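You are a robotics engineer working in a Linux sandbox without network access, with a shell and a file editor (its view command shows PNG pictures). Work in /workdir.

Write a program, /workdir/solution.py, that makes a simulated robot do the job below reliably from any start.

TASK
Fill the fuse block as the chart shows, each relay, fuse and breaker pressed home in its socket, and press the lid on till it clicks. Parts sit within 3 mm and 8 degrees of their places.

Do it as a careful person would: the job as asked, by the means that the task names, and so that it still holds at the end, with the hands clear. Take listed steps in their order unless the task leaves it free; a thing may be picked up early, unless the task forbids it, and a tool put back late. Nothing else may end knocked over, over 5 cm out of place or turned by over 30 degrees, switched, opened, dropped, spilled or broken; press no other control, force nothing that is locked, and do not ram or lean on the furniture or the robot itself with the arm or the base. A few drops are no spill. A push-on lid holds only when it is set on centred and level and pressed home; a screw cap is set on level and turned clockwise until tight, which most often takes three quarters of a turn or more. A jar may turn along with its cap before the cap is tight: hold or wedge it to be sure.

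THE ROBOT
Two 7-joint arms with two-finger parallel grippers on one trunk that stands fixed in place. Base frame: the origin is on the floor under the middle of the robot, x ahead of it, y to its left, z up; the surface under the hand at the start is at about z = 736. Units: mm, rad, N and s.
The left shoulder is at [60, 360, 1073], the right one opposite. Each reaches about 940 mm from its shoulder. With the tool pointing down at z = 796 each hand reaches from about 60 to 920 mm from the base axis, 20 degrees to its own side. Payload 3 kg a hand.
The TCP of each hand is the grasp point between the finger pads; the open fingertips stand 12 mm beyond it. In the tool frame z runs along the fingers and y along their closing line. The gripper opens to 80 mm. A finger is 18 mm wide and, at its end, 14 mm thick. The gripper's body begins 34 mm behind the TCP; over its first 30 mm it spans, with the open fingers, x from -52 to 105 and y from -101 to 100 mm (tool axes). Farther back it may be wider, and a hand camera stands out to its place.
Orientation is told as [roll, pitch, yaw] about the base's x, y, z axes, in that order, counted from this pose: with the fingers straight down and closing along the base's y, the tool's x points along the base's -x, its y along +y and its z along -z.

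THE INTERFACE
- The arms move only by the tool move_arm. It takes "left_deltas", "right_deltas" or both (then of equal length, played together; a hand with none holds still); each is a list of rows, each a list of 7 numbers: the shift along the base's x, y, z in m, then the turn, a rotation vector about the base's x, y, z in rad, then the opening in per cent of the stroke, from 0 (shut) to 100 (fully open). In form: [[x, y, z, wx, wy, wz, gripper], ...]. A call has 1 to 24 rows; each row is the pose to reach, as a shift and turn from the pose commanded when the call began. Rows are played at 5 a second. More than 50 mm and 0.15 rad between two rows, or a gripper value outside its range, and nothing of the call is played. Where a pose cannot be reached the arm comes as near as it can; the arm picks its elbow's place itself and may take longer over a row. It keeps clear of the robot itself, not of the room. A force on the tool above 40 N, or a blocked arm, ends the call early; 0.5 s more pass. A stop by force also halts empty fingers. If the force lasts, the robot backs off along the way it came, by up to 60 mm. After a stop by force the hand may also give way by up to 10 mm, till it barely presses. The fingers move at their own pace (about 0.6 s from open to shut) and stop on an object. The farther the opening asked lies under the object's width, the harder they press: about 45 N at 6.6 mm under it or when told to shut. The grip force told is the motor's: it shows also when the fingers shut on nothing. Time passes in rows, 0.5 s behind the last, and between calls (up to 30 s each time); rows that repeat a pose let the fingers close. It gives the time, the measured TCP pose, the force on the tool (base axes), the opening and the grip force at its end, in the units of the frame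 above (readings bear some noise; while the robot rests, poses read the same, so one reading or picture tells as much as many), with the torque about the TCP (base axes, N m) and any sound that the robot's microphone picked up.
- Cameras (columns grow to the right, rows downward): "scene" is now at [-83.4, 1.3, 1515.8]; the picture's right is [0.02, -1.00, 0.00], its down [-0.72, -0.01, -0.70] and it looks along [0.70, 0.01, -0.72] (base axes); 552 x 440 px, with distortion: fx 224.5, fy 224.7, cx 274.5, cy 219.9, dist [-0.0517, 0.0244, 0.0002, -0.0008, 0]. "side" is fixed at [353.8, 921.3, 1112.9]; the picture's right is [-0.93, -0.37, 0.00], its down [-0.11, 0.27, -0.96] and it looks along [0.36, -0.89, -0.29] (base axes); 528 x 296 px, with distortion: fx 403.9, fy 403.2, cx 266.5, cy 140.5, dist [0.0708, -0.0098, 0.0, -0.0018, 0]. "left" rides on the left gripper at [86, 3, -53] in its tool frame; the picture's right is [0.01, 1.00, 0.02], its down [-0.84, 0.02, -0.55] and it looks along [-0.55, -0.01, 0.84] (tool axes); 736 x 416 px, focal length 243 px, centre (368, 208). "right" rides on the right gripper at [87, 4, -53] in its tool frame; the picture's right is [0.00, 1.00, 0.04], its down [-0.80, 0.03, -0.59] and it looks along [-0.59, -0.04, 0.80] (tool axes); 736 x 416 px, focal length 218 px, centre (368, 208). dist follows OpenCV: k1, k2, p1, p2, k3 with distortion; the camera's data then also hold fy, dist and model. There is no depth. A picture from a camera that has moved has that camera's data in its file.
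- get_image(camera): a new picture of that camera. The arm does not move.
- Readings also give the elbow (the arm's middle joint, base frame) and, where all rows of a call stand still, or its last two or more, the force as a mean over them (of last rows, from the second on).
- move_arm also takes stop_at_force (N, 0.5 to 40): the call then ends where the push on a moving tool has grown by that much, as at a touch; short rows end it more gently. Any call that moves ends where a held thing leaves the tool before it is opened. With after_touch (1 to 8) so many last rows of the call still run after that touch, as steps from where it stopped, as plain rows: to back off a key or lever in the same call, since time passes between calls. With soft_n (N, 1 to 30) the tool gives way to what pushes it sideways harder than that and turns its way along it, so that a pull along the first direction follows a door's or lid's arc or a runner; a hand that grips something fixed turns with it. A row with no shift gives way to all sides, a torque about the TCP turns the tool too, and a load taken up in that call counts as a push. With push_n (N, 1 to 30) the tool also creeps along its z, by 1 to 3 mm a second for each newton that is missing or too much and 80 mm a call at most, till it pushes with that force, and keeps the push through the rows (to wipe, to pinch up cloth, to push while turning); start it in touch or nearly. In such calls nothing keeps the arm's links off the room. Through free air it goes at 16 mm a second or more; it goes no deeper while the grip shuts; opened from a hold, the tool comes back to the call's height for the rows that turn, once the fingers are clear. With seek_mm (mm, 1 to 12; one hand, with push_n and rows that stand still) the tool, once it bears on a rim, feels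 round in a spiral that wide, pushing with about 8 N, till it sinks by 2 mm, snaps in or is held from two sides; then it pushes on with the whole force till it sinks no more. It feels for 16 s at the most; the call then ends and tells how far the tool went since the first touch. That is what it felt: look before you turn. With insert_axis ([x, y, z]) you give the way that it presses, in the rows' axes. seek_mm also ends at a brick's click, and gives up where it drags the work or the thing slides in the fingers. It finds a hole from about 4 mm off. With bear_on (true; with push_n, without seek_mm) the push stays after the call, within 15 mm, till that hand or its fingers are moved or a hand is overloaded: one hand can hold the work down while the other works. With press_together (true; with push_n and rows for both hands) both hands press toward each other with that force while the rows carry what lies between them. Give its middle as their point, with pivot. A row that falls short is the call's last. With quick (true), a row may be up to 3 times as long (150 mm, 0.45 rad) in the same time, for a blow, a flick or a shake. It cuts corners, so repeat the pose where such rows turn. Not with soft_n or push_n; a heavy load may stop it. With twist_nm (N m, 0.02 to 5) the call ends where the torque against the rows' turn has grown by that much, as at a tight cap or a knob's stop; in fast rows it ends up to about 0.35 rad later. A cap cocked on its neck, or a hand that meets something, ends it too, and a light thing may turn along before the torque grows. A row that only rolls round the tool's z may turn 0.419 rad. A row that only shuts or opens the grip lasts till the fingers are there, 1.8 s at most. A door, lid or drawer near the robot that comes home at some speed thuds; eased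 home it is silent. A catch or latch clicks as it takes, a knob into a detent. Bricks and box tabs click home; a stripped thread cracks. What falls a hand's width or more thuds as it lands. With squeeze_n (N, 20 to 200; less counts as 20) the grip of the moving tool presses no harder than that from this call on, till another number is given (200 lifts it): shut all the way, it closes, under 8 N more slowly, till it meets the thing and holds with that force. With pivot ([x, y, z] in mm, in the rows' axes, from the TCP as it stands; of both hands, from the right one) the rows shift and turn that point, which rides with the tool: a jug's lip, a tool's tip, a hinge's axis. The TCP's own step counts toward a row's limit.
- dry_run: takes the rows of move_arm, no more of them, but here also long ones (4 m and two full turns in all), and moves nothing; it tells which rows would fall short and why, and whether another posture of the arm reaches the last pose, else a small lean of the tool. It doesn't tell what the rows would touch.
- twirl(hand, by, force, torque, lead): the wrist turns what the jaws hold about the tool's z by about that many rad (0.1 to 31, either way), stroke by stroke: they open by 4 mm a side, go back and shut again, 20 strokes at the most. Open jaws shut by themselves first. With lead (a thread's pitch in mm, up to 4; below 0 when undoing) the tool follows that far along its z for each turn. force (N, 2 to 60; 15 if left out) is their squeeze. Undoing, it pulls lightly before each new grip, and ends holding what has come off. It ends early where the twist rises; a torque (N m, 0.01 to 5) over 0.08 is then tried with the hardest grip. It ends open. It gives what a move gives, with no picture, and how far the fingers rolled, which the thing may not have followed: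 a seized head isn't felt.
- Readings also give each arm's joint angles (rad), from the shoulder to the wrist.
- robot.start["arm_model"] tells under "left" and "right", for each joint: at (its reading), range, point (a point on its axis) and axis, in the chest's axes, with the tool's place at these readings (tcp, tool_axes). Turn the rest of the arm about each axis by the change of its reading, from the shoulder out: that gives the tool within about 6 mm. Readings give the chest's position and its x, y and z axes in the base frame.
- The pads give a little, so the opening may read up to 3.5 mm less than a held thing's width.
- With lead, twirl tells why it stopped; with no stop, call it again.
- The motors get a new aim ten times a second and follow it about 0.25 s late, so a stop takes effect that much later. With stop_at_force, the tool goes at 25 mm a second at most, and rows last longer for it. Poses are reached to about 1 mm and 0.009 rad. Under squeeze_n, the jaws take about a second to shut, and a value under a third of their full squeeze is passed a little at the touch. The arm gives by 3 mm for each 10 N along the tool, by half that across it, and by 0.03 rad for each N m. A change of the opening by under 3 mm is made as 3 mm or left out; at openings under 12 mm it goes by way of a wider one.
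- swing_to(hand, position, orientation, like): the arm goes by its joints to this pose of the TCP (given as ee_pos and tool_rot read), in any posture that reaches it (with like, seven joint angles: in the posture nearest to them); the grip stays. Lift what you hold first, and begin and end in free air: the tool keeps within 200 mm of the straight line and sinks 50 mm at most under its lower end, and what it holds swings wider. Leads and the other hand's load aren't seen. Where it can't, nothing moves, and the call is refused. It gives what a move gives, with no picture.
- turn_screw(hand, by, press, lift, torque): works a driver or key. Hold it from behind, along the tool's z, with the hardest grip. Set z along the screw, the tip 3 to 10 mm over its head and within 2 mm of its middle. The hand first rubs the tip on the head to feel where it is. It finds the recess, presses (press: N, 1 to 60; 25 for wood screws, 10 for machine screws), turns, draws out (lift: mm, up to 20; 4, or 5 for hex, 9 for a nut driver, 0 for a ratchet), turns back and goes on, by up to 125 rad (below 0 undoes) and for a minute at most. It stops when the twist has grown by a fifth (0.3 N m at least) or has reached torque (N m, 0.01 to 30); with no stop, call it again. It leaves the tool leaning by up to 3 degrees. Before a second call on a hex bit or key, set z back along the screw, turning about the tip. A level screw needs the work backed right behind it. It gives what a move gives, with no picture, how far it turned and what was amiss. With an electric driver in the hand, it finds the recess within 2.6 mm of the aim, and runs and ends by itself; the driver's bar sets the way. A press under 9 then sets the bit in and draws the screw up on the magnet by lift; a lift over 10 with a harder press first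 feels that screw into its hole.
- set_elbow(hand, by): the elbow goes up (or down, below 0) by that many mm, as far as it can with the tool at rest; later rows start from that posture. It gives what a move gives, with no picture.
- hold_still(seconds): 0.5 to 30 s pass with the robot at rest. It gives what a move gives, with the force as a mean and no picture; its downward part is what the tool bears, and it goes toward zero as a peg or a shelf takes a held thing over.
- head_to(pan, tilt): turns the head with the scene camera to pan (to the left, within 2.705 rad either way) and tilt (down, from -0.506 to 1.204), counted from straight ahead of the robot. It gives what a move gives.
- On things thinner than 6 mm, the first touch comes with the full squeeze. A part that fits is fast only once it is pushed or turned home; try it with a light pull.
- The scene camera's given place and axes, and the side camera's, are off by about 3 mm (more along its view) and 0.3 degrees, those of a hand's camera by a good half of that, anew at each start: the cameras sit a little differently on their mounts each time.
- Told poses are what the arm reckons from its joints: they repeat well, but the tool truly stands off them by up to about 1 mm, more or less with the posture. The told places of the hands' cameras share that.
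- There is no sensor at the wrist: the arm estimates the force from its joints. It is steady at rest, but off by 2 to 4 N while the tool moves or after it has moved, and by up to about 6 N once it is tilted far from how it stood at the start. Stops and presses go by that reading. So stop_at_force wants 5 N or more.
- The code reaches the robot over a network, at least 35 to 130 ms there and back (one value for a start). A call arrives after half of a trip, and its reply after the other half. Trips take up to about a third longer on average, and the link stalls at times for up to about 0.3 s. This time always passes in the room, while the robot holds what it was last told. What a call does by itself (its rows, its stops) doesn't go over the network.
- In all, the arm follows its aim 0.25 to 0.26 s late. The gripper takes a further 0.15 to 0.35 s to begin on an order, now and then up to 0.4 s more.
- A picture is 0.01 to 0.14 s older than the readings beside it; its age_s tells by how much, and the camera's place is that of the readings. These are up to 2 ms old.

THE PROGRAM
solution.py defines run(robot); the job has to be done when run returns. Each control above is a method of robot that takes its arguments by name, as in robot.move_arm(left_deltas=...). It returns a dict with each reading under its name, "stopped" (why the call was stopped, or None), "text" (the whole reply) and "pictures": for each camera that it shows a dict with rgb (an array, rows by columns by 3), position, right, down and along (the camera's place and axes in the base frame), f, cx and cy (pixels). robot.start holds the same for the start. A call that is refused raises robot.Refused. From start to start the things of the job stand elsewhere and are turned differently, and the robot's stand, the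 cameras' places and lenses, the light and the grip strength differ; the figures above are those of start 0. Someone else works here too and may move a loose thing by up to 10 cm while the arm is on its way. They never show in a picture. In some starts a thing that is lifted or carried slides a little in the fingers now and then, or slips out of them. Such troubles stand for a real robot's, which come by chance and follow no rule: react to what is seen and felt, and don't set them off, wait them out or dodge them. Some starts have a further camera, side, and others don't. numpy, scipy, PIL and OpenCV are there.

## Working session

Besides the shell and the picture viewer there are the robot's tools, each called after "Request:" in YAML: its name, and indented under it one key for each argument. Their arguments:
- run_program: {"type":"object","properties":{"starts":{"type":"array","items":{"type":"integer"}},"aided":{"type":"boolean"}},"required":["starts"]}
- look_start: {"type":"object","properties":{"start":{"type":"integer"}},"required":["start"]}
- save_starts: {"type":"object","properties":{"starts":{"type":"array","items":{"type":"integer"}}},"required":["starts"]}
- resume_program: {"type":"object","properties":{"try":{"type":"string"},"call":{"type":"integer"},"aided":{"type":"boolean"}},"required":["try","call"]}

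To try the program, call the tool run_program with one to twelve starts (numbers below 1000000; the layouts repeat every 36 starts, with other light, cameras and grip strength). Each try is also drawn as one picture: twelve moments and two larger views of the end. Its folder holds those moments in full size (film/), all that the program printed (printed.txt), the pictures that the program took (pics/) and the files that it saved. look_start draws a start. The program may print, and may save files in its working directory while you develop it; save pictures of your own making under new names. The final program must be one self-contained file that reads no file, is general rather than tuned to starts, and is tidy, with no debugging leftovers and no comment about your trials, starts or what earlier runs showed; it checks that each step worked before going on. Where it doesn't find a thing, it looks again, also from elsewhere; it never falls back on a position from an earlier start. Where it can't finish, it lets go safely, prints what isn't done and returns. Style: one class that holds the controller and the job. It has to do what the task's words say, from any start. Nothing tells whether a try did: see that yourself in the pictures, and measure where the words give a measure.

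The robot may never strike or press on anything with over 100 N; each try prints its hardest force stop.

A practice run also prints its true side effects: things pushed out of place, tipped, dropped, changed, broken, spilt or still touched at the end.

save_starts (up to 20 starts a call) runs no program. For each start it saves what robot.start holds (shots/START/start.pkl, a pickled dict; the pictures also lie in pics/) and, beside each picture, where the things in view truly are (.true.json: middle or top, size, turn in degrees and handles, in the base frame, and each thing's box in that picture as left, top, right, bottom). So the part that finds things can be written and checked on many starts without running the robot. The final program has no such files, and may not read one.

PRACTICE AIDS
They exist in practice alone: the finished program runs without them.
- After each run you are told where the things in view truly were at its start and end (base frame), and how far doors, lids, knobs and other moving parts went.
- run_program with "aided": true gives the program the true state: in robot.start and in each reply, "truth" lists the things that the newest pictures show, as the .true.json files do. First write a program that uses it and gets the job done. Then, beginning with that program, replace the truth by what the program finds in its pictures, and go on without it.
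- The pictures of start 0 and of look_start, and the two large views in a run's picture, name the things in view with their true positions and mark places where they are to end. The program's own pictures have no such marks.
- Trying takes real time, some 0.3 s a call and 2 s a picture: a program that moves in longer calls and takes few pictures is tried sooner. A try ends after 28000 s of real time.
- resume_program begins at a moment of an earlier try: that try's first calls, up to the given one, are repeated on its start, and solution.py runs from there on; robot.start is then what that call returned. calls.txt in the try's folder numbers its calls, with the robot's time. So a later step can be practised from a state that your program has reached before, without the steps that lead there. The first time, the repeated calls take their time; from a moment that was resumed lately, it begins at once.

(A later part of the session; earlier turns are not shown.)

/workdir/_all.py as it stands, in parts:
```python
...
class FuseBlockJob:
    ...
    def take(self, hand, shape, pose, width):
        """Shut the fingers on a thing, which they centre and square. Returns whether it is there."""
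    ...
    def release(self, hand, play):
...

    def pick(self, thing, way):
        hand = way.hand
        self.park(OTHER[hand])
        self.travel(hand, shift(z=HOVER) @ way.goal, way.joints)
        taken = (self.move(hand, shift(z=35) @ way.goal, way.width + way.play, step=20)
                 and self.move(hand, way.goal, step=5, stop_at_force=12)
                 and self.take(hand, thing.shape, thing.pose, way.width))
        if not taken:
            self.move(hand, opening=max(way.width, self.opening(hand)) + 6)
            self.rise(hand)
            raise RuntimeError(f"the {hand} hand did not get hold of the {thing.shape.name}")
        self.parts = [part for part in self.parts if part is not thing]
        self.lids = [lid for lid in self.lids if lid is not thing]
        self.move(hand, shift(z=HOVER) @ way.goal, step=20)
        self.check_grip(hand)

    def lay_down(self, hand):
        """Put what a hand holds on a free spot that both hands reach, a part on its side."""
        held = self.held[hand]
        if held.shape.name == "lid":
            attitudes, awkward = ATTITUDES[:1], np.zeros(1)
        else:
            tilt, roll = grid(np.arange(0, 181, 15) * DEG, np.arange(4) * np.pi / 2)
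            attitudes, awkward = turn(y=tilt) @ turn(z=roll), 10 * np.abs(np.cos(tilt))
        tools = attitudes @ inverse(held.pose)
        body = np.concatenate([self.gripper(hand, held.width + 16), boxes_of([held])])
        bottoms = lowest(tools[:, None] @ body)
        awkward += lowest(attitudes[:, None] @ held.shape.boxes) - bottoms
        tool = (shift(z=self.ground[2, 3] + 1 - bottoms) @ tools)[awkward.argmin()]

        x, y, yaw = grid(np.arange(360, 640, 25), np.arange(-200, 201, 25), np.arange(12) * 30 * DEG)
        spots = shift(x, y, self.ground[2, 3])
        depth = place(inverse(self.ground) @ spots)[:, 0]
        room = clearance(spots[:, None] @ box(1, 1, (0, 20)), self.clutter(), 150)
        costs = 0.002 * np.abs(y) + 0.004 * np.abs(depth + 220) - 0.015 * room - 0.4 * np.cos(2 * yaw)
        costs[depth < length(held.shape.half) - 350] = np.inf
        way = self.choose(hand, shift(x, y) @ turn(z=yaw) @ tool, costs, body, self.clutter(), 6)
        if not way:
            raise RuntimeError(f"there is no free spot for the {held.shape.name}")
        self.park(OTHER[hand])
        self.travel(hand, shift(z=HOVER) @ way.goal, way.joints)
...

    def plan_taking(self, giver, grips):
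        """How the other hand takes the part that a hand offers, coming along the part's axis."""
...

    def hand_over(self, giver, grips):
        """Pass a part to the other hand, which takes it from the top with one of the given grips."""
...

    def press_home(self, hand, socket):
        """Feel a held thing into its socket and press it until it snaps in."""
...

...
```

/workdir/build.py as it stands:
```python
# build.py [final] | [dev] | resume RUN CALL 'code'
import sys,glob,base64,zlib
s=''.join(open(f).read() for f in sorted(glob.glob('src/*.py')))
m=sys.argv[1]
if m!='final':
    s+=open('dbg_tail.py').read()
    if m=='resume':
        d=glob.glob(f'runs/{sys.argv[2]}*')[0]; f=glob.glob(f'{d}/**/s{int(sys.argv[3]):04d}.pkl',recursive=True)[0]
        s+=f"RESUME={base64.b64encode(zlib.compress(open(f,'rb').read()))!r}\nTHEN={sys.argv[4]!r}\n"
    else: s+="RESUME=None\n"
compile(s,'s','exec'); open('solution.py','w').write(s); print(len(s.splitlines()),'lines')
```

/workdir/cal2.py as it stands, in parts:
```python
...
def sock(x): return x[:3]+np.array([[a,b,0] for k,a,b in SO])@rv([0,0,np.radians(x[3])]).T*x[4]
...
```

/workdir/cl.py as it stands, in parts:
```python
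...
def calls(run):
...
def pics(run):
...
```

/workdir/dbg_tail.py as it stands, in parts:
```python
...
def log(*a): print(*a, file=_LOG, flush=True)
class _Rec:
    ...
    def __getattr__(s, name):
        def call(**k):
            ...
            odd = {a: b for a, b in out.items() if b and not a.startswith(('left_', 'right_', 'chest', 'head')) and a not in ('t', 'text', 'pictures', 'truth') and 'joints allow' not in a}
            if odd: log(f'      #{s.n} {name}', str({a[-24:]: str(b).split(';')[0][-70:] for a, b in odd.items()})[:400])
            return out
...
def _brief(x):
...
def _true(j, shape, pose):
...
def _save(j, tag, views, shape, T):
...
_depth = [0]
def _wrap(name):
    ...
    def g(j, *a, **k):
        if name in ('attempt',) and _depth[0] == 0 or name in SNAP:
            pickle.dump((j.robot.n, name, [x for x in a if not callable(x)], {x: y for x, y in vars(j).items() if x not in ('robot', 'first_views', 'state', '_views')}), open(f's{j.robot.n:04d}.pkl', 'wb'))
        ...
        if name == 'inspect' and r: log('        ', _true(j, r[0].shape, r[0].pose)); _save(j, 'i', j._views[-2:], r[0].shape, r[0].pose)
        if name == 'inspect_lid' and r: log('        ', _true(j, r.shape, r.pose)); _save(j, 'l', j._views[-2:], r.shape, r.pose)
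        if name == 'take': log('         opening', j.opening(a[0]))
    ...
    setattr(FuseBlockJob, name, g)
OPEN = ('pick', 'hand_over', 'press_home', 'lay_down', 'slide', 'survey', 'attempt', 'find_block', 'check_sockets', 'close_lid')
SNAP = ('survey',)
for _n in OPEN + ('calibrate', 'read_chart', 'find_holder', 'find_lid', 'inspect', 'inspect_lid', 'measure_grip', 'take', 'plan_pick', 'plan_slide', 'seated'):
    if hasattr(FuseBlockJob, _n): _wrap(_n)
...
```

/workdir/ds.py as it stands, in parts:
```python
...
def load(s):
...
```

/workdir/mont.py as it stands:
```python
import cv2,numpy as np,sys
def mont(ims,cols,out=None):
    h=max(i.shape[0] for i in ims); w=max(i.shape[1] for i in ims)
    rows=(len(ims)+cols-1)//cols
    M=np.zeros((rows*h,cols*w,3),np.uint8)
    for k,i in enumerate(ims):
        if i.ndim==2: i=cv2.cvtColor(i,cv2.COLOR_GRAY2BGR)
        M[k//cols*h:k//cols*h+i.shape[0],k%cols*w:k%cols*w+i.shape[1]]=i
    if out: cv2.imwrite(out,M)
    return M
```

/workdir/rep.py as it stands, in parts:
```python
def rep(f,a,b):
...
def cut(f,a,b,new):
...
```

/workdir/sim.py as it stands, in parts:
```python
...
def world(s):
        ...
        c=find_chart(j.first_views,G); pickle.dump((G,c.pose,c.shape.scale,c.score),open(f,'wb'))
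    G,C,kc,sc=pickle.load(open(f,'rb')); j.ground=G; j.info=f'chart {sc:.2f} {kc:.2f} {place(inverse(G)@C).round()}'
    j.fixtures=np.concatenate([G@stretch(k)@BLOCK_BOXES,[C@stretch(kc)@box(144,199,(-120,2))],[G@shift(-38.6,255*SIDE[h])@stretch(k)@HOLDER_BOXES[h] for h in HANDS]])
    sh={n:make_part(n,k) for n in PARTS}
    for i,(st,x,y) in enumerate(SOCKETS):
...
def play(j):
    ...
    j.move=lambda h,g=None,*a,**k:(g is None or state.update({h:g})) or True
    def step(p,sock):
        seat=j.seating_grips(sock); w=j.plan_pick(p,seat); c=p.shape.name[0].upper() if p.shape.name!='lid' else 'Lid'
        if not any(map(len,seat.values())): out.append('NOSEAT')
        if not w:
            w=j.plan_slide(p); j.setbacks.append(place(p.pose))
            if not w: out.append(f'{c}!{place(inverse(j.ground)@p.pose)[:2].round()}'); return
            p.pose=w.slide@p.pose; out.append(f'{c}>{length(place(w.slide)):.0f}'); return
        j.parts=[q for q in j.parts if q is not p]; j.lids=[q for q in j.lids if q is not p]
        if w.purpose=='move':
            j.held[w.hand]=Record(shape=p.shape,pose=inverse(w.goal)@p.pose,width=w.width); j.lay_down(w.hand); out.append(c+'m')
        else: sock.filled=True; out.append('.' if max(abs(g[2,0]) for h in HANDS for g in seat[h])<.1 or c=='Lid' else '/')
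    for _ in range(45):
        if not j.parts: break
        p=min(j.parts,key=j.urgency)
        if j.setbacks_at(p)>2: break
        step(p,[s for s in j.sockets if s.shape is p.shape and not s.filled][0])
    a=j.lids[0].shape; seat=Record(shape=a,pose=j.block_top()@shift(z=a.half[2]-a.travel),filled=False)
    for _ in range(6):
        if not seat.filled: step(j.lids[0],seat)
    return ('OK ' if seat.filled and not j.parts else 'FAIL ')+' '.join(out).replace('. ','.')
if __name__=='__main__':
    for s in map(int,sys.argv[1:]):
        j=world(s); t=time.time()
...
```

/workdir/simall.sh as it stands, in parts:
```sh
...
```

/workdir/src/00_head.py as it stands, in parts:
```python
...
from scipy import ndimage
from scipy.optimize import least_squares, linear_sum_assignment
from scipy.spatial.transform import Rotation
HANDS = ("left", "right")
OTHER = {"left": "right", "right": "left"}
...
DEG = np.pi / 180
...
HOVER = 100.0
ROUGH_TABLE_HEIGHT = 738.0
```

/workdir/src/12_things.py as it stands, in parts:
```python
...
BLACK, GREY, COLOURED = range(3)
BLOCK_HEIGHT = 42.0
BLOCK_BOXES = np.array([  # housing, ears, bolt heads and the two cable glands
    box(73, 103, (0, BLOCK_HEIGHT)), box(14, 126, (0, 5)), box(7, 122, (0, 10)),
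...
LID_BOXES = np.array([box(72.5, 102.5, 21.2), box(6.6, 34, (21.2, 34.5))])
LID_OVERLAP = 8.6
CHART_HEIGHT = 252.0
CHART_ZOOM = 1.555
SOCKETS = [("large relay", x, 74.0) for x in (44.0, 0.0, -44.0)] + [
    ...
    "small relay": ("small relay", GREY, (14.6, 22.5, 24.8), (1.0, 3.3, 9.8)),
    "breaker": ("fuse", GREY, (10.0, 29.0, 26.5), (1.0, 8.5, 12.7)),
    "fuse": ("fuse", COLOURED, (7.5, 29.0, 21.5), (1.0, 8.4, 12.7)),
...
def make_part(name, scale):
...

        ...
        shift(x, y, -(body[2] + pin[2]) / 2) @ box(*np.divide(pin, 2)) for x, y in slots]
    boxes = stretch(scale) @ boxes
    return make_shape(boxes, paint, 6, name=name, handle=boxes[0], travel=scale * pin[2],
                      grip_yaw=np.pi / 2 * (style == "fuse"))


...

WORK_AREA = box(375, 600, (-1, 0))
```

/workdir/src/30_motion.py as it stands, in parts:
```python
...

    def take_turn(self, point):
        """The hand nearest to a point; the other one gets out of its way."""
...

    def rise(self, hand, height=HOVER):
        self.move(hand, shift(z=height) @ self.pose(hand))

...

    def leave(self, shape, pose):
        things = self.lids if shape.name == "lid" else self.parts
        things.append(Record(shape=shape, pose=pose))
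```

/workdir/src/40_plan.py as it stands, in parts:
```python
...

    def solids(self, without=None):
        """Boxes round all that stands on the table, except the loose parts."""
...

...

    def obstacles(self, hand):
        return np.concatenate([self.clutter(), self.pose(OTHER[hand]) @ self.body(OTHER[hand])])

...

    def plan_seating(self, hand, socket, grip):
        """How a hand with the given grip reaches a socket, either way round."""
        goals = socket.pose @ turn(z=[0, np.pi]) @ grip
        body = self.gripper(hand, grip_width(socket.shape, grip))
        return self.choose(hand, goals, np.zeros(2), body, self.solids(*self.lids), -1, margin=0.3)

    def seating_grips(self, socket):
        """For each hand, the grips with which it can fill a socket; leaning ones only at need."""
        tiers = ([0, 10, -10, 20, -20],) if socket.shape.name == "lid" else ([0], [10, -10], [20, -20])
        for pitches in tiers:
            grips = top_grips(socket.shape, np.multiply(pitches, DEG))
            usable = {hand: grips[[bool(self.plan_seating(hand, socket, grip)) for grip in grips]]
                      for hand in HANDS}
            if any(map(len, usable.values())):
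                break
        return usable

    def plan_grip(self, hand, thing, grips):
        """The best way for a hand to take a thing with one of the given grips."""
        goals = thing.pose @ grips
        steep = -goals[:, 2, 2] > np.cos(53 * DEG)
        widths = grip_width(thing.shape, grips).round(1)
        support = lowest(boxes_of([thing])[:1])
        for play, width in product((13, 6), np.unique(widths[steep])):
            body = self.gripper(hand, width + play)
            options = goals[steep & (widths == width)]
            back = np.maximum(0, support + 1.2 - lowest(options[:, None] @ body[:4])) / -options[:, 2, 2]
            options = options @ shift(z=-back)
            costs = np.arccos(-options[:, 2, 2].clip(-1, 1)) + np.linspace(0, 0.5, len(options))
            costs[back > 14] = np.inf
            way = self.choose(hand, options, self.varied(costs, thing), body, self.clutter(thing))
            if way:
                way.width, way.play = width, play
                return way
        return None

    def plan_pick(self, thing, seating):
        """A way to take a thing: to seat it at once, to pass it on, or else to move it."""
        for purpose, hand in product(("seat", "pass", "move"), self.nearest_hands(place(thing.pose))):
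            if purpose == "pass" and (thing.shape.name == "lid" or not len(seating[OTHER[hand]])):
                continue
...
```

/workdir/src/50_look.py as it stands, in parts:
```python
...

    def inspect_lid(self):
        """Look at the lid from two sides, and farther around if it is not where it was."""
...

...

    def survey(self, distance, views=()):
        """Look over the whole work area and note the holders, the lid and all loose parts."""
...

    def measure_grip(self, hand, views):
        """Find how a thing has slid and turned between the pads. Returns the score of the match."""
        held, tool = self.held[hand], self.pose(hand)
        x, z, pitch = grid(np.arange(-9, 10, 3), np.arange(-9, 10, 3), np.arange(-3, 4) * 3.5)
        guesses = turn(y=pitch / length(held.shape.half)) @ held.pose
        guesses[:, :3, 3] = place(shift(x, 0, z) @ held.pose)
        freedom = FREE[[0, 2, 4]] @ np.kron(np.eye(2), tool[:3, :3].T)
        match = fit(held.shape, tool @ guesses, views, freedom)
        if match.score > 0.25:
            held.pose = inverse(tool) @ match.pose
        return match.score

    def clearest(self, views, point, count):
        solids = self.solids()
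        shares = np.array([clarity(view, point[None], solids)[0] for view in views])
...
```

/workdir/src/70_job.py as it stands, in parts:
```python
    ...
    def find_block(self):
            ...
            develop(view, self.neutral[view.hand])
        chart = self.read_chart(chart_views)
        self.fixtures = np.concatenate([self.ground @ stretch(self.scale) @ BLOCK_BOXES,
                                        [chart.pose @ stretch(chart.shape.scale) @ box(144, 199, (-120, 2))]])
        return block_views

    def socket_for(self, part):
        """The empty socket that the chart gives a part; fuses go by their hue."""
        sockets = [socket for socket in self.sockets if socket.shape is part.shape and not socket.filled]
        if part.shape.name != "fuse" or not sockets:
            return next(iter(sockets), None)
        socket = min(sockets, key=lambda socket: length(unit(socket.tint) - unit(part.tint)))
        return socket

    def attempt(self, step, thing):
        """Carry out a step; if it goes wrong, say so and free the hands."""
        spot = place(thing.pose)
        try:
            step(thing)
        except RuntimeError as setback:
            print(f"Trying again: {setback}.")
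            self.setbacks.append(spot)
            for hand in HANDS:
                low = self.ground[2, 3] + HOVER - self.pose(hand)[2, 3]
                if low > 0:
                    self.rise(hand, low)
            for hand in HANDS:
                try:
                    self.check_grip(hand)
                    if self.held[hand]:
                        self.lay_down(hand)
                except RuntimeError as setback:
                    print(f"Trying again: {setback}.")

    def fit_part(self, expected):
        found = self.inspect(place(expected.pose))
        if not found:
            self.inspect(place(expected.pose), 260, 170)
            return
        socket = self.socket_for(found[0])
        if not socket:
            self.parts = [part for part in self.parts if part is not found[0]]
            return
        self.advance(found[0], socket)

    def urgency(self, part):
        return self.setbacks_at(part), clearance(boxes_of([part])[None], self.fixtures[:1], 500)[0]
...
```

```bash
cd /workdir && grep -v "changed by as much as was asked'}" runs/016*/log.txt | cut -c1-220
```

```text
[ 0.  -0.1] 186.1 [746.4, 28.9, 810.8] [-0.002, -0.002, -0.035] [1.1, 0.3, -2.6] [747.0, 29.0, 794.0] 88.0 0 [776.0, 813.0]
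[1.4 0.1] 190.8 [748.5, 29.4, 815.3] [-0.001, -0.002, -0.037] [1.2, 1.0, 0.7] [749.0, 30.0, 799.0] 88.0 0 [780.0, 817.0]
[-1.  -0.2] 195.4 [746.1, 28.9, 810.5] [-0.002, -0.003, -0.035] [0.8, 0.5, 1.4] [747.0, 29.0, 794.0] 88.0 1 [775.0, 812.0]
[-0.1  1.4] 200.1 [746.5, 29.1, 812.4] [-0.005, -0.002, -0.037] [-0.1, -2.2, -2.4] [747.0, 29.0, 796.0] 88.0 1 [777.0, 814.0]
[ 0.1 -1.6] 205.0 [746.6, 28.8, 810.2] [-0.004, -0.002, -0.035] [1.5, 3.6, -0.1] [747.0, 29.0, 794.0] 88.0 0 [775.0, 812.0]
[1.8 0.1] 209.9 [749.6, 30.1, 815.2] [0.004, 0.0, -0.035] [0.5, -0.9, 0.0] [750.0, 30.0, 799.0] 88.0 0 [780.0, 817.0]
[-1.7 -0.3] 214.7 [746.2, 28.6, 810.6] [0.003, -0.009, -0.04] [0.5, 0.4, -3.0] [747.0, 29.0, 794.0] 87.0 1 [776.0, 812.0]
[0.1 1.6] 219.5 [747.0, 30.0, 814.4] [0.002, 0.0, -0.035] [0.6, 0.4, 0.4] [747.0, 30.0, 798.0] 88.0 0 [780.0, 816.0]
[ 0. -2.] 224.4 [746.6, 28.4, 810.2] [0.004, -0.007, -0.037] [0.3, 2.8, 0.5] [747.0, 29.0, 794.0] 88.0 0 [775.0, 812.0]
[ 3.8 -1.1] 230.8 [751.1, 28.4, 815.3] [0.002, -0.007, -0.038] [0.3, 1.1, 0.2] [752.0, 29.0, 799.0] 88.0 0 [780.0, 817.0]
[-0.3 -3.4] 235.1 [747.2, 26.0, 815.2] [0.002, -0.004, -0.038] [0.3, 1.2, 0.9] [748.0, 26.0, 799.0] 88.0 0 [780.0, 817.0]
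[0.1 0.2] 239.5 [746.7, 29.0, 812.4] [-0.004, -0.004, -0.033] [-0.1, -0.3, 0.3] [747.0, 29.0, 796.0] 88.0 0 [777.0, 814.0]
      #130 move_arm {'heard': 'snap'}
push 242.4 [747.0, 29.1, 804.9] [-0.003, 0.005, -0.04] [-14.6, -9.8, 25.1] [748.0, 29.0, 788.0] 88.0 1 [770.0, 807.0]
      #132 move_arm {'heard': 'pop'}
pull 245.3 [747.0, 30.2, 820.8] [0.0, 0.0, -0.042] [0.3, 0.9, -0.4] [748.0, 30.0, 803.0] 88.0 1 [785.0, 822.0]
      #136 move_arm {'heard': 'snap'}
push 248.8 [746.8, 28.8, 804.5] [0.002, 0.0, -0.033] [-12.8, -6.8, 23.8] [747.0, 29.0, 788.0] 88.0 0 [770.0, 807.0]
pull 251.6 [746.8, 28.5, 807.6] [0.0, -0.002, -0.033] [8.6, 4.2, -18.0] [747.0, 29.0, 791.0] 88.0 0 [773.0, 809.0]
      #140 move_arm {'heard': 'pop'}
stop30 257.1 [746.8, 28.7, 804.8] [0.0, -0.002, -0.04] [-0.1, -0.2, 2.3] [747.0, 29.0, 788.0] 88.0 0 [770.0, 807.0]
END 257.1
```

```bash
cd /workdir && cat >> dev.py <<'EOF'
import cl
class Rob:
    class Refused(Exception): pass
def snap(run,n,upto=None):
    d=glob.glob(f'runs/{run}*')[0]; n,name,args,D=pickle.load(open(f'{d}/s{n:04d}.pkl','rb'))
    j=FuseBlockJob.__new__(FuseBlockJob); vars(j).update(D); j.robot=Rob; j.C=cl.calls(run); j.P=cl.pics(run); at(j,upto or n); return j,args
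def at(j,n):
    while j.C[n][1]=='get_image': n-=1
    j.state=j.C[n][3]
def view(j,n):
    at(j,n); h=j.C[n][2]['camera']; p=dict(j.C[n][3]['pictures'][h]); p['rgb']=cv2.imread(j.P[n])[:,:,::-1].copy(); v=j.make_view(h,p); v.n=n; return v
EOF
python - <<'EOF'
from dev import *
j,(p,)=snap('014',237)
p=[q for q in j.parts if length(place(q.pose)-place(p.pose))<1][0]
S=j.seating_grips(j.sockets[7]); print({h:len(g) for h,g in S.items()})
for h in HANDS: print(h,j.plan_grip(h,p,side_grips(p.shape)) is not None)
g=p.pose@side_grips(p.shape); g=g[g[:,2,2]<-.6]@shift(z=-11)
B=g[:,None]@j.gripper('left',43); print(np.array([clearance(B[:,i:i+1],j.clutter(p)) for i in range(9)]).T)
print([[len(g) for g in j.seating_grips(s).values()] for s in j.sockets])
EOF
```

```text
{'left': 4, 'right': 4}
left False
right False
[[ 30.    30.    30.    30.    22.76  30.    30.    -1.04  30.  ]
 [ 30.    30.    30.    30.    26.42  30.    30.   -20.09  30.  ]
 [ 30.    30.    30.    30.    29.29  30.    30.   -42.45  24.63]]
[[4, 0], [4, 4], [4, 4], [4, 4], [4, 4], [4, 4], [4, 4], [4, 4], [4, 4], [4, 4], [4, 4], [0, 4], [4, 4], [4, 4], [4, 4]]
```

```bash
cd /workdir && python show.py 014 3 1 - o0074 o0084 o0091 o0109 o0124 o0172 o0183 o0190 o0138
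```

```text
(no output)
```

View /workdir/v/a.png

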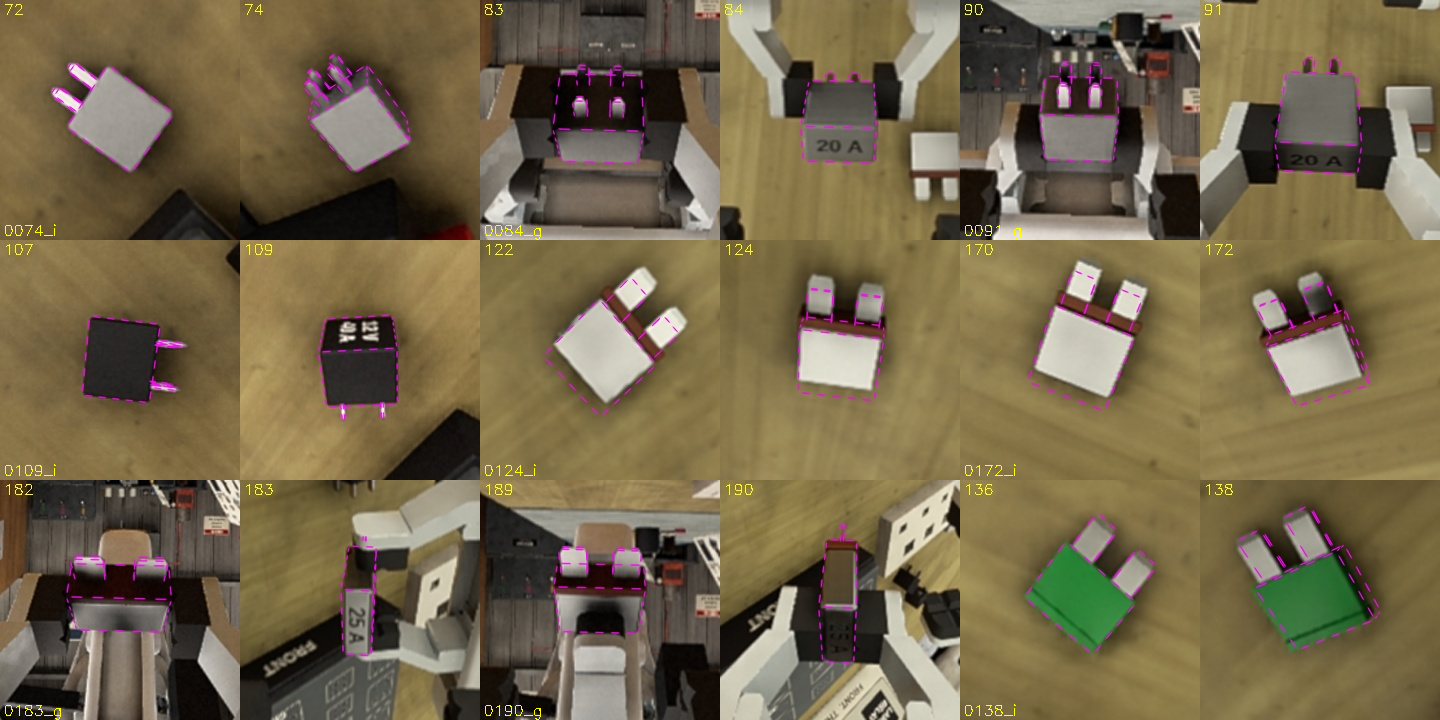

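```bash
cd /workdir && cat > t9.py <<'EOF'
from dev import *
j,_=snap('014',119); k=j.scale
def mk(p):
    t,w,h,pt,pw,ph,pl,pwid=p
    b=[box(t/2,w/2,h/2),box(pt/2,pw/2,(-h/2,-h/2+ph))]+[shift(0,y,-(h+pl)/2)@box(.5,pwid/2,pl/2) for y in(-8.35,8.35)]
    return make_shape(stretch(k)@b,GREY,6)
sets=[([view(j,122),view(j,124)],shift(555.6,-22.5,742.3)@turn(z=(90+2)*DEG)@turn(y=np.pi/2)),([view(j,170),view(j,172)],shift(515.4,-49.5,742.3)@turn(z=np.pi)@turn(y=np.pi/2))]
def ev(p):
    s=mk(p); return np.mean([polish(s,T[None],V,FREE*[1,1,1,.3,.3,1],[(.6,1),(.3,2),(.2,2),(.15,2),(.1,2),(.07,2)])[1] for V,T in sets])
p=np.array([9.5,28,26.5,10.5,29.6,4.2,12.7,8.5]); b=ev(p); print(b)
for st in(.8,.4):
  for i in range(8):
    for d in(-st,st):
        q=p.copy(); q[i]+=d; e=ev(q)
        if e>b+.003: p,b=q,e
  print(p,b)
EOF
python t9.py
```

```text
0.659524190948034
[ 9.5 28.  26.5 10.5 29.6  4.2 12.7  8.5] 0.659524190948034
[ 9.5 28.  26.1 10.5 29.6  4.2 12.7  8.5] 0.6674203012078186
```

```bash
cd /workdir && mkdir -p old/src2 && cp src/*.py old/src2/ && python - <<'EOF'
from rep import *
rep('00',"from scipy.optimize import least_squares, linear_sum_assignment","from scipy.optimize import least_squares")
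rep('12',"\n\nWORK_AREA = box(375, 600, (-1, 0))\n","")
rep('12',"BLOCK_HEIGHT = 42.0\n","WORK_AREA = box(375, 600, (-1, 0))\nBLOCK_HEIGHT = 42.0\n")
rep('12','(10.0, 29.0, 26.5)','(9.6, 28.2, 26.3)')
rep('12',"LID_OVERLAP = 8.6\n","LID_OVERLAP = 8.6\nBREAKER_PLATE = box(5.25, 14.8, (-13.15, -9))\n")
rep('12',"    boxes = stretch(scale) @ boxes\n    return make_shape(boxes, paint, 6",'    boxes = stretch(scale) @ (boxes + [BREAKER_PLATE] * (name == "breaker"))\n    return make_shape(boxes, paint, 6')

cut('30',"    def leave(self","",'''    def leave(self, shape, pose):
        """Note a thing that has not been looked at since it was handled."""
        things = self.lids if shape.name == "lid" else self.parts
        things.append(Record(shape=shape, pose=pose, score=None))
''')

cut('40',"    def solids(self","    def obstacles",'''    def solids(self):
        """Boxes round all that stands on the table, except the loose parts."""
        seated = [socket for socket in self.sockets if socket.filled]
        return np.concatenate([self.fixtures, boxes_of(seated + self.lids)])

    def clutter(self):
        return np.concatenate([self.solids(), boxes_of(self.parts)])

''')
cut('40',"    def plan_seating","",'''    def plan_seating(self, hand, socket, grip):
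        """How a hand with the given grip reaches a socket, either way round."""
        goals = socket.pose @ turn(z=[0, np.pi]) @ grip
        body = self.gripper(hand, grip_width(socket.shape, grip))
        return self.choose(hand, goals, np.zeros(2), body, self.solids(), -1, margin=0.3)

    def seating_grips(self, socket):
        """For each hand, the grips with which it can fill a socket; leaning ones only at need."""
        tiers = [0], [10, -10], [20, -20]
        for pitches in [sum(tiers, [])] if socket.shape.name == "lid" else tiers:
            grips = top_grips(socket.shape, np.multiply(pitches, DEG))
            usable = {hand: grips[[bool(self.plan_seating(hand, socket, grip)) for grip in grips]]
                      for hand in HANDS}
            if any(map(len, usable.values())):
                break
        return usable

    def plan_grip(self, hand, thing, grips):
        """The best way for a hand to take a thing with one of the given grips."""
        goals = thing.pose @ grips
        steep = -goals[:, 2, 2] > np.cos(53 * DEG)
        widths = grip_width(thing.shape, grips).round(1)
        floor = lowest(boxes_of([thing])[:1]) + 1.2
        for play, width in product((13, 6), np.unique(widths[steep])):
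            body = self.gripper(hand, width + play)
            options = goals[steep & (widths == width)]
            steepness = np.minimum(-options[:, 2, 2], 1)
            back = np.maximum(0, floor - lowest(options[:, None] @ body[:4])) / steepness
            costs = np.arccos(steepness) + np.linspace(0, 0.5, len(options))
            costs[back > 14] = np.inf
            way = self.choose(hand, options @ shift(z=-back), self.varied(costs, thing), body,
                              self.clutter())
            if way:
                way.width, way.play = width, play
                return way
        return None

    def plan_pick(self, thing, socket):
        """A way to take a thing: to seat it at once, to pass it on, or else to move it."""
        hands = self.nearest_hands(place(thing.pose))
        choices = [("seat", hand, socket.grips[hand]) for hand in hands]
        choices += [("pass", hand, side_grips(thing.shape)) for hand in hands
                    if thing.shape.name != "lid" and len(socket.grips[OTHER[hand]])]
        choices += [("move", hand, carrying_grips(thing.shape)) for hand in hands]
        for purpose, hand, grips in choices:
            way = self.plan_grip(hand, thing, grips)
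            if way:
                way.purpose = purpose
                return way
        return None

    def plan_laying(self, hand, socket):
        """A way to put a held thing down, a part on its side, where it can be taken better."""
        held = self.held[hand]
        if held.shape.name == "lid":
            attitudes, awkward = ATTITUDES[:1], np.zeros(1)
        else:
            tilt, roll = grid(np.arange(0, 181, 15) * DEG, np.arange(4) * np.pi / 2)
            attitudes, awkward = turn(y=tilt) @ turn(z=roll), 10 * np.abs(np.cos(tilt))
        tools = attitudes @ inverse(held.pose)
        body = np.concatenate([self.gripper(hand, held.width + 16), boxes_of([held])])
        bottoms = lowest(tools[:, None] @ body)
        awkward += lowest(attitudes[:, None] @ held.shape.boxes) - bottoms
        tool = (shift(z=self.ground[2, 3] + 1 - bottoms) @ tools)[awkward.argmin()]

        x, y, yaw = grid(np.arange(360, 700, 25), np.arange(-250, 251, 25), np.arange(12) * 30 * DEG)
        spots = shift(x, y, self.ground[2, 3])
        depth = place(inverse(self.ground) @ spots)[:, 0]
        room = clearance(spots[:, None] @ box(1, 1, (0, 20)), self.clutter(), 150)
        costs = 0.002 * np.abs(y) + 0.006 * np.abs(depth + 220) - 0.015 * room
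        costs += 0.3 * self.chance.random(len(costs)) - 0.4 * np.cos(2 * yaw)
        costs[depth < length(held.shape.half) - 340] = np.inf
        ways = []
        for _ in range(20):
            way = self.choose(hand, shift(x, y) @ turn(z=yaw) @ tool, costs, body, self.clutter(), 6)
            if not way:
                break
            ways.append(way)
            after = self.plan_pick(Record(shape=held.shape, pose=way.goal @ held.pose), socket)
            if after and after.purpose != "move":
                return way
            costs += 0.3 * (yaw == yaw[way.index])
            costs += 0.3 * (length(place(spots) - place(spots[way.index])) < 40)
        return next(iter(ways), None)

    def plan_slide(self, thing, socket):
        """A way to slide a thing nearer or into the open, with the shut fingertips on its top."""
        hand = self.nearest_hands(place(thing.pose))[0]
        own, clutter = boxes_of([thing]), self.clutter()
        compass = np.arange(24) * 15 * DEG + heading(self.ground[:, 0])
        bearings, spans = grid(compass, (25, 50, 80, 110))
        slides = turn(z=bearings) @ shift(spans) @ turn(z=-bearings)
        tracks = np.linspace(np.eye(4), slides, 12, axis=1)
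        gaps = clearance(tracks[:, :, None] @ own, self.solids(), 60)
        ends = slides @ thing.pose
        costs = (0.004 * spans - 0.02 * gaps[:, -1]
                 + 0.02 * np.maximum(0, length((place(ends) - self.shoulder(hand))[:, :2]) - 770)
                 + 0.4 * np.maximum(0, np.minimum(gaps[:, 0], 1) - gaps.min(1))
                 - 0.06 * clearance(tracks[:, 3:, None] @ own, boxes_of(self.parts), 10).min(1))
        for index in np.argsort(costs)[:30]:
            costs[index] -= 2 * bool(self.plan_pick(Record(shape=thing.shape, pose=ends[index]), socket))

        yaw, pitch = grid(compass, np.arange(-20, 51, 10) * DEG)
        tips = facing(yaw, pitch) @ shift(7 * np.sign(pitch), 0, -FINGERTIP)
        body, top = self.gripper(hand, 0), 1 / np.abs(inverse(own[0])[:3, 2]).max()
        spot = place(thing.pose) + top * UP
        if thing.shape.name == "lid":
            sides = place(thing.pose @ shift([40, -40, 0, 0], [0, 0, 65, -65], top))
            spot = sides[length(sides - self.shoulder(hand)).argmin()]
        starts = shift(*spot) @ tips
        for index in np.argsort(self.varied(costs, thing))[:30]:
            swept = tracks[index, ::-2, None, None] @ starts[:, None] @ body
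            leans = np.where(clearance(swept, clutter).min(0) > 1, np.abs(pitch), np.inf)
            way = self.choose(hand, starts, self.varied(leans, thing), body, clutter)
            if way and self.solve(hand, tracks[index] @ way.goal, way.joints, 0.06)[1].all():
                way.purpose, way.slide = "slide", slides[index]
                return way
        return None

    def varied(self, costs, thing):
        """Costs that differ from the last time if something has gone wrong at a thing's place."""
        return costs + 0.25 * self.setbacks_at(thing) * self.chance.random(len(costs))

    def setbacks_at(self, thing):
        return sum(length(spot - place(thing.pose)) < 20 for spot in self.setbacks)
''')

cut('50',"    def inspect_lid","    def survey",'''    def look_twice(self, target, distance):
        """Views of a point from two sides, by the nearer hand while the other keeps away."""
        hand, other = self.nearest_hands(target)
        self.park(other)
        first = self.look(hand, target, distance)
        return [first, self.look(hand, target, distance, apart_from=first)]

    def inspect_lid(self):
        """Look closely at the lid, and farther around if it is not where it was."""
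        target = place(self.lids[0].pose) + 25 * UP
        for distance in (240, 330, 280):
            views = self.look_twice(target, distance)
            self.lids = []
            self.lids = [self.find_lid(views)]
            moved = length((place(self.lids[0].pose) - target)[:2])
            if self.lids[0].score > 0.35 and moved < 40:
                return True
            if moved < 250:
                target = place(self.lids[0].pose) + 25 * UP
        return False

    def inspect(self, target, distance, radius):
        """Note the loose parts round a place anew. Returns them, the nearest first."""
        found = self.find_parts(self.look_twice(target, distance), target, radius)
        self.parts = found + [
            part for part in self.parts if length(place(part.pose) - target) > 15
            and clearance(boxes_of([part])[None, :1], boxes_of(found))[0] > -3]
        return sorted(found, key=lambda part: length(place(part.pose) - target))

''')
cut('30',"    def take_turn","    def rise","")
cut('50',"    def measure_grip","    def clearest",'''    def measure_grip(self, hand, views):
        """Find how a thing has slid and turned between the pads; one view must show it clearly."""
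        held, tool = self.held[hand], self.pose(hand)
        x, z, pitch = grid(np.arange(-9, 10, 3), np.arange(-9, 10, 3), np.arange(-3, 4) * 3.5)
        guesses = turn(y=pitch / length(held.shape.half)) @ held.pose
        guesses[:, :3, 3] = place(shift(x, 0, z) @ held.pose)
        freedom = FREE[[0, 2, 4]] @ np.kron(np.eye(2), tool[:3, :3].T)
        match = fit(held.shape, tool @ guesses, views, freedom)
        _, before = polish(held.shape, (tool @ held.pose)[None], views, freedom, [(0.15, 2)])
        if match.score > max(0.2, before + (0.08 if len(views) == 1 else -0.02)):
            held.pose = inverse(tool) @ match.pose
        return [before, match.score]

''')

cut('60',"    def pick(self","    def plan_taking",'''    def pick(self, thing, way):
        hand = way.hand
        self.park(OTHER[hand])
        self.travel(hand, shift(z=HOVER) @ way.goal, way.joints)
        taken = (self.move(hand, shift(z=35) @ way.goal, way.width + way.play, step=20)
                 and self.move(hand, way.goal, step=5, stop_at_force=12)
                 and self.take(hand, thing.shape, thing.pose, way.width))
        if not taken:
            self.move(hand, opening=max(way.width + way.play, self.opening(hand) + 4))
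            self.rise(hand)
            raise RuntimeError(f"the {hand} hand did not get hold of the {thing.shape.name}")
        self.move(hand, shift(z=HOVER) @ way.goal, step=20)
        self.check_grip(hand)

    def lay_down(self, hand, socket):
        held = self.held[hand]
        way = self.plan_laying(hand, socket)
        if not way:
            raise RuntimeError(f"there is no free spot for the {held.shape.name}")
        self.park(OTHER[hand])
        self.travel(hand, shift(z=HOVER) @ way.goal, way.joints)
        if self.move(hand, shift(z=18) @ way.goal, step=25):
            self.move(hand, way.goal, step=3, stop_at_force=8)
        self.leave(held.shape, self.pose(hand) @ held.pose)
        self.release(hand, 16)
        self.rise(hand)

    def slide(self, thing, way):
        hand = way.hand
        self.park(OTHER[hand])
        self.travel(hand, shift(z=HOVER) @ way.goal, way.joints)
        self.move(hand, shift(z=25) @ way.goal, opening=0, step=15)
        touched = not self.move(hand, shift(z=-8) @ way.goal, step=2, stop_at_force=6)
        if not touched or self.pose(hand)[2, 3] > way.goal[2, 3] + 12:
            self.rise(hand)
            raise RuntimeError(f"the fingertips did not get onto the {thing.shape.name}")
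        start = self.pose(hand)
        self.move(hand, shift(z=-2) @ start)
        self.move(hand, way.slide @ shift(z=-2) @ start, step=5, stop_at_force=15)
        self.leave(thing.shape, shift(*(place(self.pose(hand)) - place(start))[:2]) @ thing.pose)
        self.rise(hand)

''')
cut('60',"    def press_home","",'''    def push(self, hand, force):
        """Go down until the tool bears with a force. Returns whether something snapped."""
        self.move(hand, shift(z=-45) @ self.pose(hand), step=2, stop_at_force=force)
        return "snap" in str(self.state.get("heard"))

    def tamp(self, hand, socket, goal):
        """Let go of a thing that sticks in its socket and press on its top with the shut fingers."""
        top = (socket.pose @ socket.shape.handle)[2, 2:].sum() + socket.shape.travel
        self.release(hand, 6)
        self.move(hand, shift(z=top + FINGERTIP + 10 - goal[2, 3]) @ goal, step=10)
        self.move(hand, opening=0)
        return self.push(hand, HARD_PUSH)

    def press_home(self, hand, socket):
        """Feel a held thing into its socket and press it until it snaps in."""
        held = self.held[hand]
        way = self.plan_seating(hand, socket, inverse(held.pose))
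        if way:
            self.travel(hand, shift(z=HOVER) @ way.goal, way.joints)
            self.move(hand, shift(z=38) @ way.goal, step=20)
            self.check_grip(hand)
            self.measure_grip(hand, [self.picture(hand)])
            way = self.plan_seating(hand, socket, inverse(held.pose))
        if not way or length(rotation_between(self.pose(hand), way.goal)) > 0.7:
            raise RuntimeError(f"the {held.shape.name} sits badly in the {hand} hand")
        for x, y in SEARCH:
            above = shift(*way.goal[:2, :2] @ (x, y), held.shape.travel + 3) @ way.goal
            for _ in range(2):
                self.move(hand, above, step=4, stop_at_force=10)
                self.check_grip(hand)
            socket.filled = self.push(hand, LIGHT_PUSH)
            sunk = above[2, 3] - self.pose(hand)[2, 3]
            if not socket.filled:
                self.check_grip(hand)
            if socket.filled or sunk > 5.5:
                break
            self.rise(hand, sunk + 1)
        else:
            raise RuntimeError(f"the {held.shape.name} does not go in")
        socket.filled = socket.filled or self.push(hand, HARD_PUSH)
        if socket.filled:
            self.release(hand, 6)
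        else:
            socket.filled = self.tamp(hand, socket, way.goal)
        self.rise(hand)
        if not socket.filled:
            self.leave(held.shape, socket.pose)
            raise RuntimeError(f"the {held.shape.name} did not snap in")

    def free_hands(self, socket):
        """After a setback, lift the hands clear and put down what they hold."""
        for hand in HANDS:
            lack = self.block_top()[2, 3] + HOVER - self.pose(hand)[2, 3]
            if lack > 0 and self.pose(hand)[2, 2] < -0.8:
                self.rise(hand, lack)
        for hand in HANDS:
            self.check_grip(hand)
            if self.held[hand]:
                self.lay_down(hand, socket)

    def advance(self, thing, socket):
        """Bring a thing into its socket, or else to where it can be taken better."""
        self.parts = [part for part in self.parts if part is not thing]
        self.lids = [lid for lid in self.lids if lid is not thing]
        others = len(self.parts + self.lids)
        socket.grips = self.seating_grips(socket)
        try:
            way = self.plan_pick(thing, socket) or self.plan_slide(thing, socket)
            if not way:
                raise RuntimeError(f"the {thing.shape.name} cannot be reached")
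            if way.purpose == "slide":
                self.slide(thing, way)
                return
            self.pick(thing, way)
            if way.purpose == "move":
                self.lay_down(way.hand, socket)
            elif way.purpose == "pass":
                self.hand_over(way.hand, socket.grips[OTHER[way.hand]])
                self.press_home(OTHER[way.hand], socket)
            else:
                self.press_home(way.hand, socket)
        except RuntimeError:
            self.setbacks.append(place(thing.pose))
            self.free_hands(socket)
            if len(self.parts + self.lids) == others:
                self.leave(thing.shape, thing.pose)
            raise
''')
rep('00',"ROUGH_TABLE_HEIGHT = 738.0\n","""ROUGH_TABLE_HEIGHT = 738.0
LIGHT_PUSH, HARD_PUSH = 18.0, 31.0
SEARCH = [(0, 0), (2, 0), (-2, 0), (0, 2), (0, -2), (4, 0), (-4, 0)]
""")
cut('70',"    def socket_for","",'''    def socket_for(self, part):
        """An empty socket that the chart gives a part, if there is one; fuses go by their hue."""
        sockets = [socket for socket in self.sockets if socket.shape is part.shape]
        if part.shape.name == "fuse":
            nearest = max(sockets, key=lambda socket: unit(socket.tint) @ part.tint)
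            sockets = [socket for socket in sockets
                       if unit(socket.tint) @ unit(nearest.tint) > np.cos(10 * DEG)]
        return next((socket for socket in sockets if not socket.filled), None)

    def urgency(self, part):
        """Untroubled parts come first: the one last handled, then clear ones near the block."""
        doubt = 0 if part.score is None else 1 if part.score > 0.4 else 2
        distance = clearance(boxes_of([part])[None], self.fixtures[:1], 500)[0]
        return self.setbacks_at(part), doubt, distance

    def fit_part(self):
        """Take the most urgent part a step farther, or look around for it."""
        expected = min(self.parts, key=self.urgency)
        spot, troubles = place(expected.pose), self.setbacks_at(expected)
        if troubles and length(spot - place(self.lids[0].pose)) < 300:
            self.inspect_lid()
        found = self.inspect(spot, 155 + 15 * (troubles % 3), 50)
        if not found:
            self.inspect(spot, 260, 170)
        elif self.socket_for(found[0]):
            self.advance(found[0], self.socket_for(found[0]))
        else:
            self.parts = [part for part in self.parts if part is not found[0]]

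    def attempt(self, step, *arguments):
        """Carry out a step. Returns whether it went well."""
        try:
            step(*arguments)
        except RuntimeError as setback:
            if any(self.held.values()):
                raise
            print(f"Setback: {setback}.")
            return False
        return True

    def fill_sockets(self):
        distances = [250, 180, 300, 200]
        for _ in range(80):
            if all(socket.filled for socket in self.sockets):
                return
            if self.parts:
                self.attempt(self.fit_part)
            elif distances:
                self.attempt(self.survey, distances.pop())
        raise RuntimeError("not every part could be found and fitted")

    def fit_lid(self):
        if self.inspect_lid():
            self.advance(self.lids[0], self.rim)
        else:
            self.survey(300)

    def close_lid(self):
        for _ in range(12):
            self.attempt(self.fit_lid)
            if self.rim.filled:
                return
        raise RuntimeError("the lid could not be put on")

    def run(self):
        self.survey(250, self.find_block())
        self.fill_sockets()
        self.close_lid()
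        for hand in HANDS:
            self.park(hand)
        missing = [socket.shape.name for socket in [*self.sockets, self.rim] if not socket.filled]
        print("Not in place: " + ", ".join(missing) if missing else "The block is filled and closed.")


def run(robot):
    FuseBlockJob(robot).run()
''')
rep('70',"        chart = self.read_chart(chart_views)\n","""        chart = self.read_chart(chart_views)
        lid = make_lid(self.scale)
        self.rim = Record(shape=lid, pose=self.block_top() @ shift(z=lid.half[2] - lid.travel),
                          filled=False)
""")
EOF
python - <<'EOF'
s=open('dbg_tail.py').read()
s=s.replace("if name == 'inspect_lid' and r: log('        ', _true(j, r.shape, r.pose)); _save(j, 'l', j._views[-2:], r.shape, r.pose)","if name == 'inspect_lid': q = j.lids[0]; log('        ', _brief(q), _true(j, q.shape, q.pose)); _save(j, 'l', j._views[-2:], q.shape, q.pose)\n        if name == 'push': log('         at', place(j.pose(a[0])))")
s=s.replace("'plan_pick', 'plan_slide', 'seated'","'push', 'tamp'").replace("'check_sockets', 'close_lid'","'advance'").replace("if name in ('attempt',) and _depth[0] == 0 or","if name in ('attempt',) or")
s=s.replace("if odd: log(","if odd and not ('as much as was asked' in str(odd) and k.get('stop_at_force', 0) > 15): log(")
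open('dbg_tail.py','w').write(s)
s=open('sim.py').read()
s=s.replace("G,C,kc,sc=pickle.load(open(f,'rb')); j.ground=G;","G,C,kc,sc=pickle.load(open(f,'rb')); j.ground=G\n    if sc<.4: kc=1.15; C=G@shift(max(305,max(place(inverse(G)@shift(*t['centre']))[0] for t in T if 'chart' not in t['name'] and 'lid' not in t['name'] and abs(place(inverse(G)@shift(*t['centre']))[1]-60)<240)+115),60+50*(s==22),126*kc)@turn(y=-60*DEG)\n    pass;")
i=s.index("    def step(p,sock)"); k=s.index("if __name__")
s=s[:i]+'''    def step(p,sock):
        j.parts=[q for q in j.parts if q is not p]; j.lids=[q for q in j.lids if q is not p]
        seat=sock.grips=j.seating_grips(sock); w=j.plan_pick(p,sock) or j.plan_slide(p,sock); c=p.shape.name[0].upper() if p.shape.name!='lid' else 'Lid'
        if not any(map(len,seat.values())): out.append('NOSEAT')
        if not w: j.setbacks.append(place(p.pose)); j.leave(p.shape,p.pose); out.append(f'{c}!{place(inverse(j.ground)@p.pose)[:2].round()}')
        elif w.purpose=='slide': j.leave(p.shape,w.slide@p.pose); out.append(f'{c}>{length(place(w.slide)):.0f}')
        elif w.purpose=='move':
            j.held[w.hand]=Record(shape=p.shape,pose=inverse(w.goal)@p.pose,width=w.width); j.lay_down(w.hand,sock); out.append(c+'m')
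        else: sock.filled=True; out.append('.' if max(abs(g[2,0]) for h in HANDS for g in seat[h])<.1 or c=='Lid' else '/')
    for p in j.parts: p.score=1
    for _ in range(45):
        if not j.parts: break
        p=min(j.parts,key=j.urgency)
        if j.setbacks_at(p)>2: break
        step(p,[s for s in j.sockets if s.shape is p.shape and not s.filled][0])
    a=j.lids[0].shape; seat=Record(shape=a,pose=j.block_top()@shift(z=a.half[2]-a.travel),filled=False)
    for _ in range(6):
        try:
            if not seat.filled: step(j.lids[0],seat)
        except RuntimeError as e: out.append(str(e)); break
    return ('OK ' if seat.filled and not j.parts else 'FAIL ')+' '.join(out).replace('. ','.')
'''+s[k:]
open('sim.py','w').write(s)
EOF
python build.py dev; time bash simall.sh
```

```text
1472 lines
0  OK .Lm .Bm .F>50 Fm .Fm .Fm ..Fm ....B>25 ..... 5s
1  OK Fm .S>50 Sm ...Sm .Bm ..Fm .Sm ........ 4s
2  FAIL Fm .F>50 Fm .F>50 ..Fm .L>25 Lm .Lm .F>25 Fm .L>25 L>25 L>25 L>25 L>25 L>25 L>25 L>25 L>25 L>25 L>25 L>25 L>25 L>25 L>25 L>25 L>25 L>25 L>25 L>25 L>25 L>25 L>25 L>25 L>25 L>25 L>25 . 31s
3  OK Fm .Bm .S>50 Sm .B>110 Bm ...Lm .Fm .S>110 Sm ........ 6s
4  FAIL L>110 Lm .B>25 Bm .Fm .Fm .Sm .Sm .Sm .B>25 Bm .Fm .F![ 182.-162.] Lm ..Lm ...F![ 182.-162.] F![ 182.-162.] . 17s
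5  OK ..Sm ..Fm .F>110 Fm ..Lm ...Sm ..Fm .Fm ... 4s
6  OK Fm .....Fm .S>25 Sm ..Sm ....Fm .... 4s
7  FAIL B>110 Bm .L>80 Lm .Sm .Sm ..Sm .Fm .F>80 F>110 .Sm .Fm .F![ 160.-131.] .F>25 Fm ..Bm .F![ 160.-131.] F![ 160.-131.] Lid>110 . 21s
8  FAIL S>25 Sm / Fm / L>50 .Sm ....B![133.103.] L>50 Lm ...Fm ..Lm ..B![133.103.] B![133.103.] Lid>110 . 21s
9  OK .Lm .F>50 .L>50 Lm ..S>110 Sm .Sm .......... 5s
10  OK F>110 Fm .Fm .Sm .Bm .Lm .Lm .F>80 Fm .L>50 L>110 Lm .Fm .Fm .Fm .Sm .Sm .Sm .Bm .Lid>110 Lidm . 7s
11  OK F>25 .....Lm .Fm ...F>50 Fm ....... 4s
12  OK S>25 Sm .Bm ..Fm .B>50 Bm ..Lm ......F>110 .... 5s
13  FAIL S>80 Sm .L>25 Lm .S>25 Sm ..B>25 B>25 B>25 B>25 B>25 B>25 B>25 B>25 B>25 B>25 B>25 B>25 B>25 B>25 B>25 B>25 B>25 B>25 B>25 B>25 B>25 B>25 B>25 B>25 B>25 B>25 B>25 B>25 B>25 B>25 B>25 B>25 B>25 B>25 B>25 . 34s
14  OK .Lm .Fm ..F>25 Fm ............ 3s
15  OK Fm .F>25 .Lm ..Bm .F>25 Fm ..F>25 Fm .....Fm .... 6s
16  OK Sm .F>80 Fm .Bm .Sm .L>110 Lm .B>80 B>80 Bm .F>50 Fm .F>80 F>110 Fm .Fm .Lm ....Fm ..Lidm . 11s
17  OK Fm .Lm ...S>80 ..S>110 ..F>50 Fm ........ 5s
18  OK .F>80 .Sm .L>110 Lm .F>25 Fm .Fm .Lm .Fm .Lm ..B>80 Bm ....Fm .. 7s
19  OK Sm ....Fm .Sm .Fm ....Fm ..F>80 .... 3s
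20  OK B>25 Bm ..Fm .Fm ..........Fm ... 4s
21  OK F>80 Fm .Sm .L>50 Lm ..S>110 Sm ..Lm .Bm ........Lidm . 6s
22  OK F>25 Fm .L>50 .L>110 Lm .Sm .Sm .B>110 Bm .Fm .F>110 Fm .Fm ......Bm .Lid>50 Lidm . 10s
23  OK S>110 Sm .Fm .F>25 Fm .Fm .Lm ..Fm .Sm ..L>110 Lm ..Sm ..... 8s
24  OK F>110 .B>80 Bm ..Sm .F>50 Fm .Fm ...Sm ....Sm .F>50 ... 6s
25  OK B>50 Bm .Sm .F>25 Fm .Fm .Lm .Lm .Sm .Fm ....Sm ..Lm ..Lidm . 5s
26  OK F>25 Fm .Sm .F>80 Fm ..Sm .Lm .Fm .Bm ..Sm ....Fm ... 5s
27  OK .....Fm ........... 2s
28  OK B>110 Bm .Lm .Sm ..Lm .Fm ..Fm ..S>80 Sm .B>50 Bm ...... 7s
29  OK F>110 Fm .Lm .Lm .Fm ...Fm .Sm .Sm ...Sm ..... 4s
30  OK B>25 Bm .L>25 Lm .Fm .Sm .Sm .F>50 Fm .Fm ..Sm ..Lm ..Sm .Fm .Lm .Lidm . 6s
31  FAIL Bm .Fm .Fm .Lm .Sm .Sm .S>25 S>25 S>25 S>25 S>25 S>25 S>25 S>25 S>25 S>25 S>25 S>25 S>25 S>25 S>25 S>25 S>25 S>25 S>25 S>25 S>25 S>25 S>25 S>25 S>25 S>25 S>25 S>25 S>25 S>25 S>25 S>25 S>25 . 37s
32  OK Bm .Fm .B>110 .F>110 Fm .L>25 Lm .Lm .Fm .Lm .......Fm .. 7s
33  FAIL .F>50 .L>110 Lm ..L![127. 35.] F>50 .F>25 Fm ......Fm .Bm .Fm .L![127. 35.] L![127. 35.] . 20s
34  FAIL F>110 ./ Lm .Fm ..Fm .B![172.-22.] ...F>80 Fm ....Lm .B![172.-22.] B![172.-22.] . 17s
35  OK Fm .L>80 Lm ...Bm ....S>110 ...Sm ..... 4s
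real	4m55.050s
user	8m16.816s
sys	0m18.062s
```

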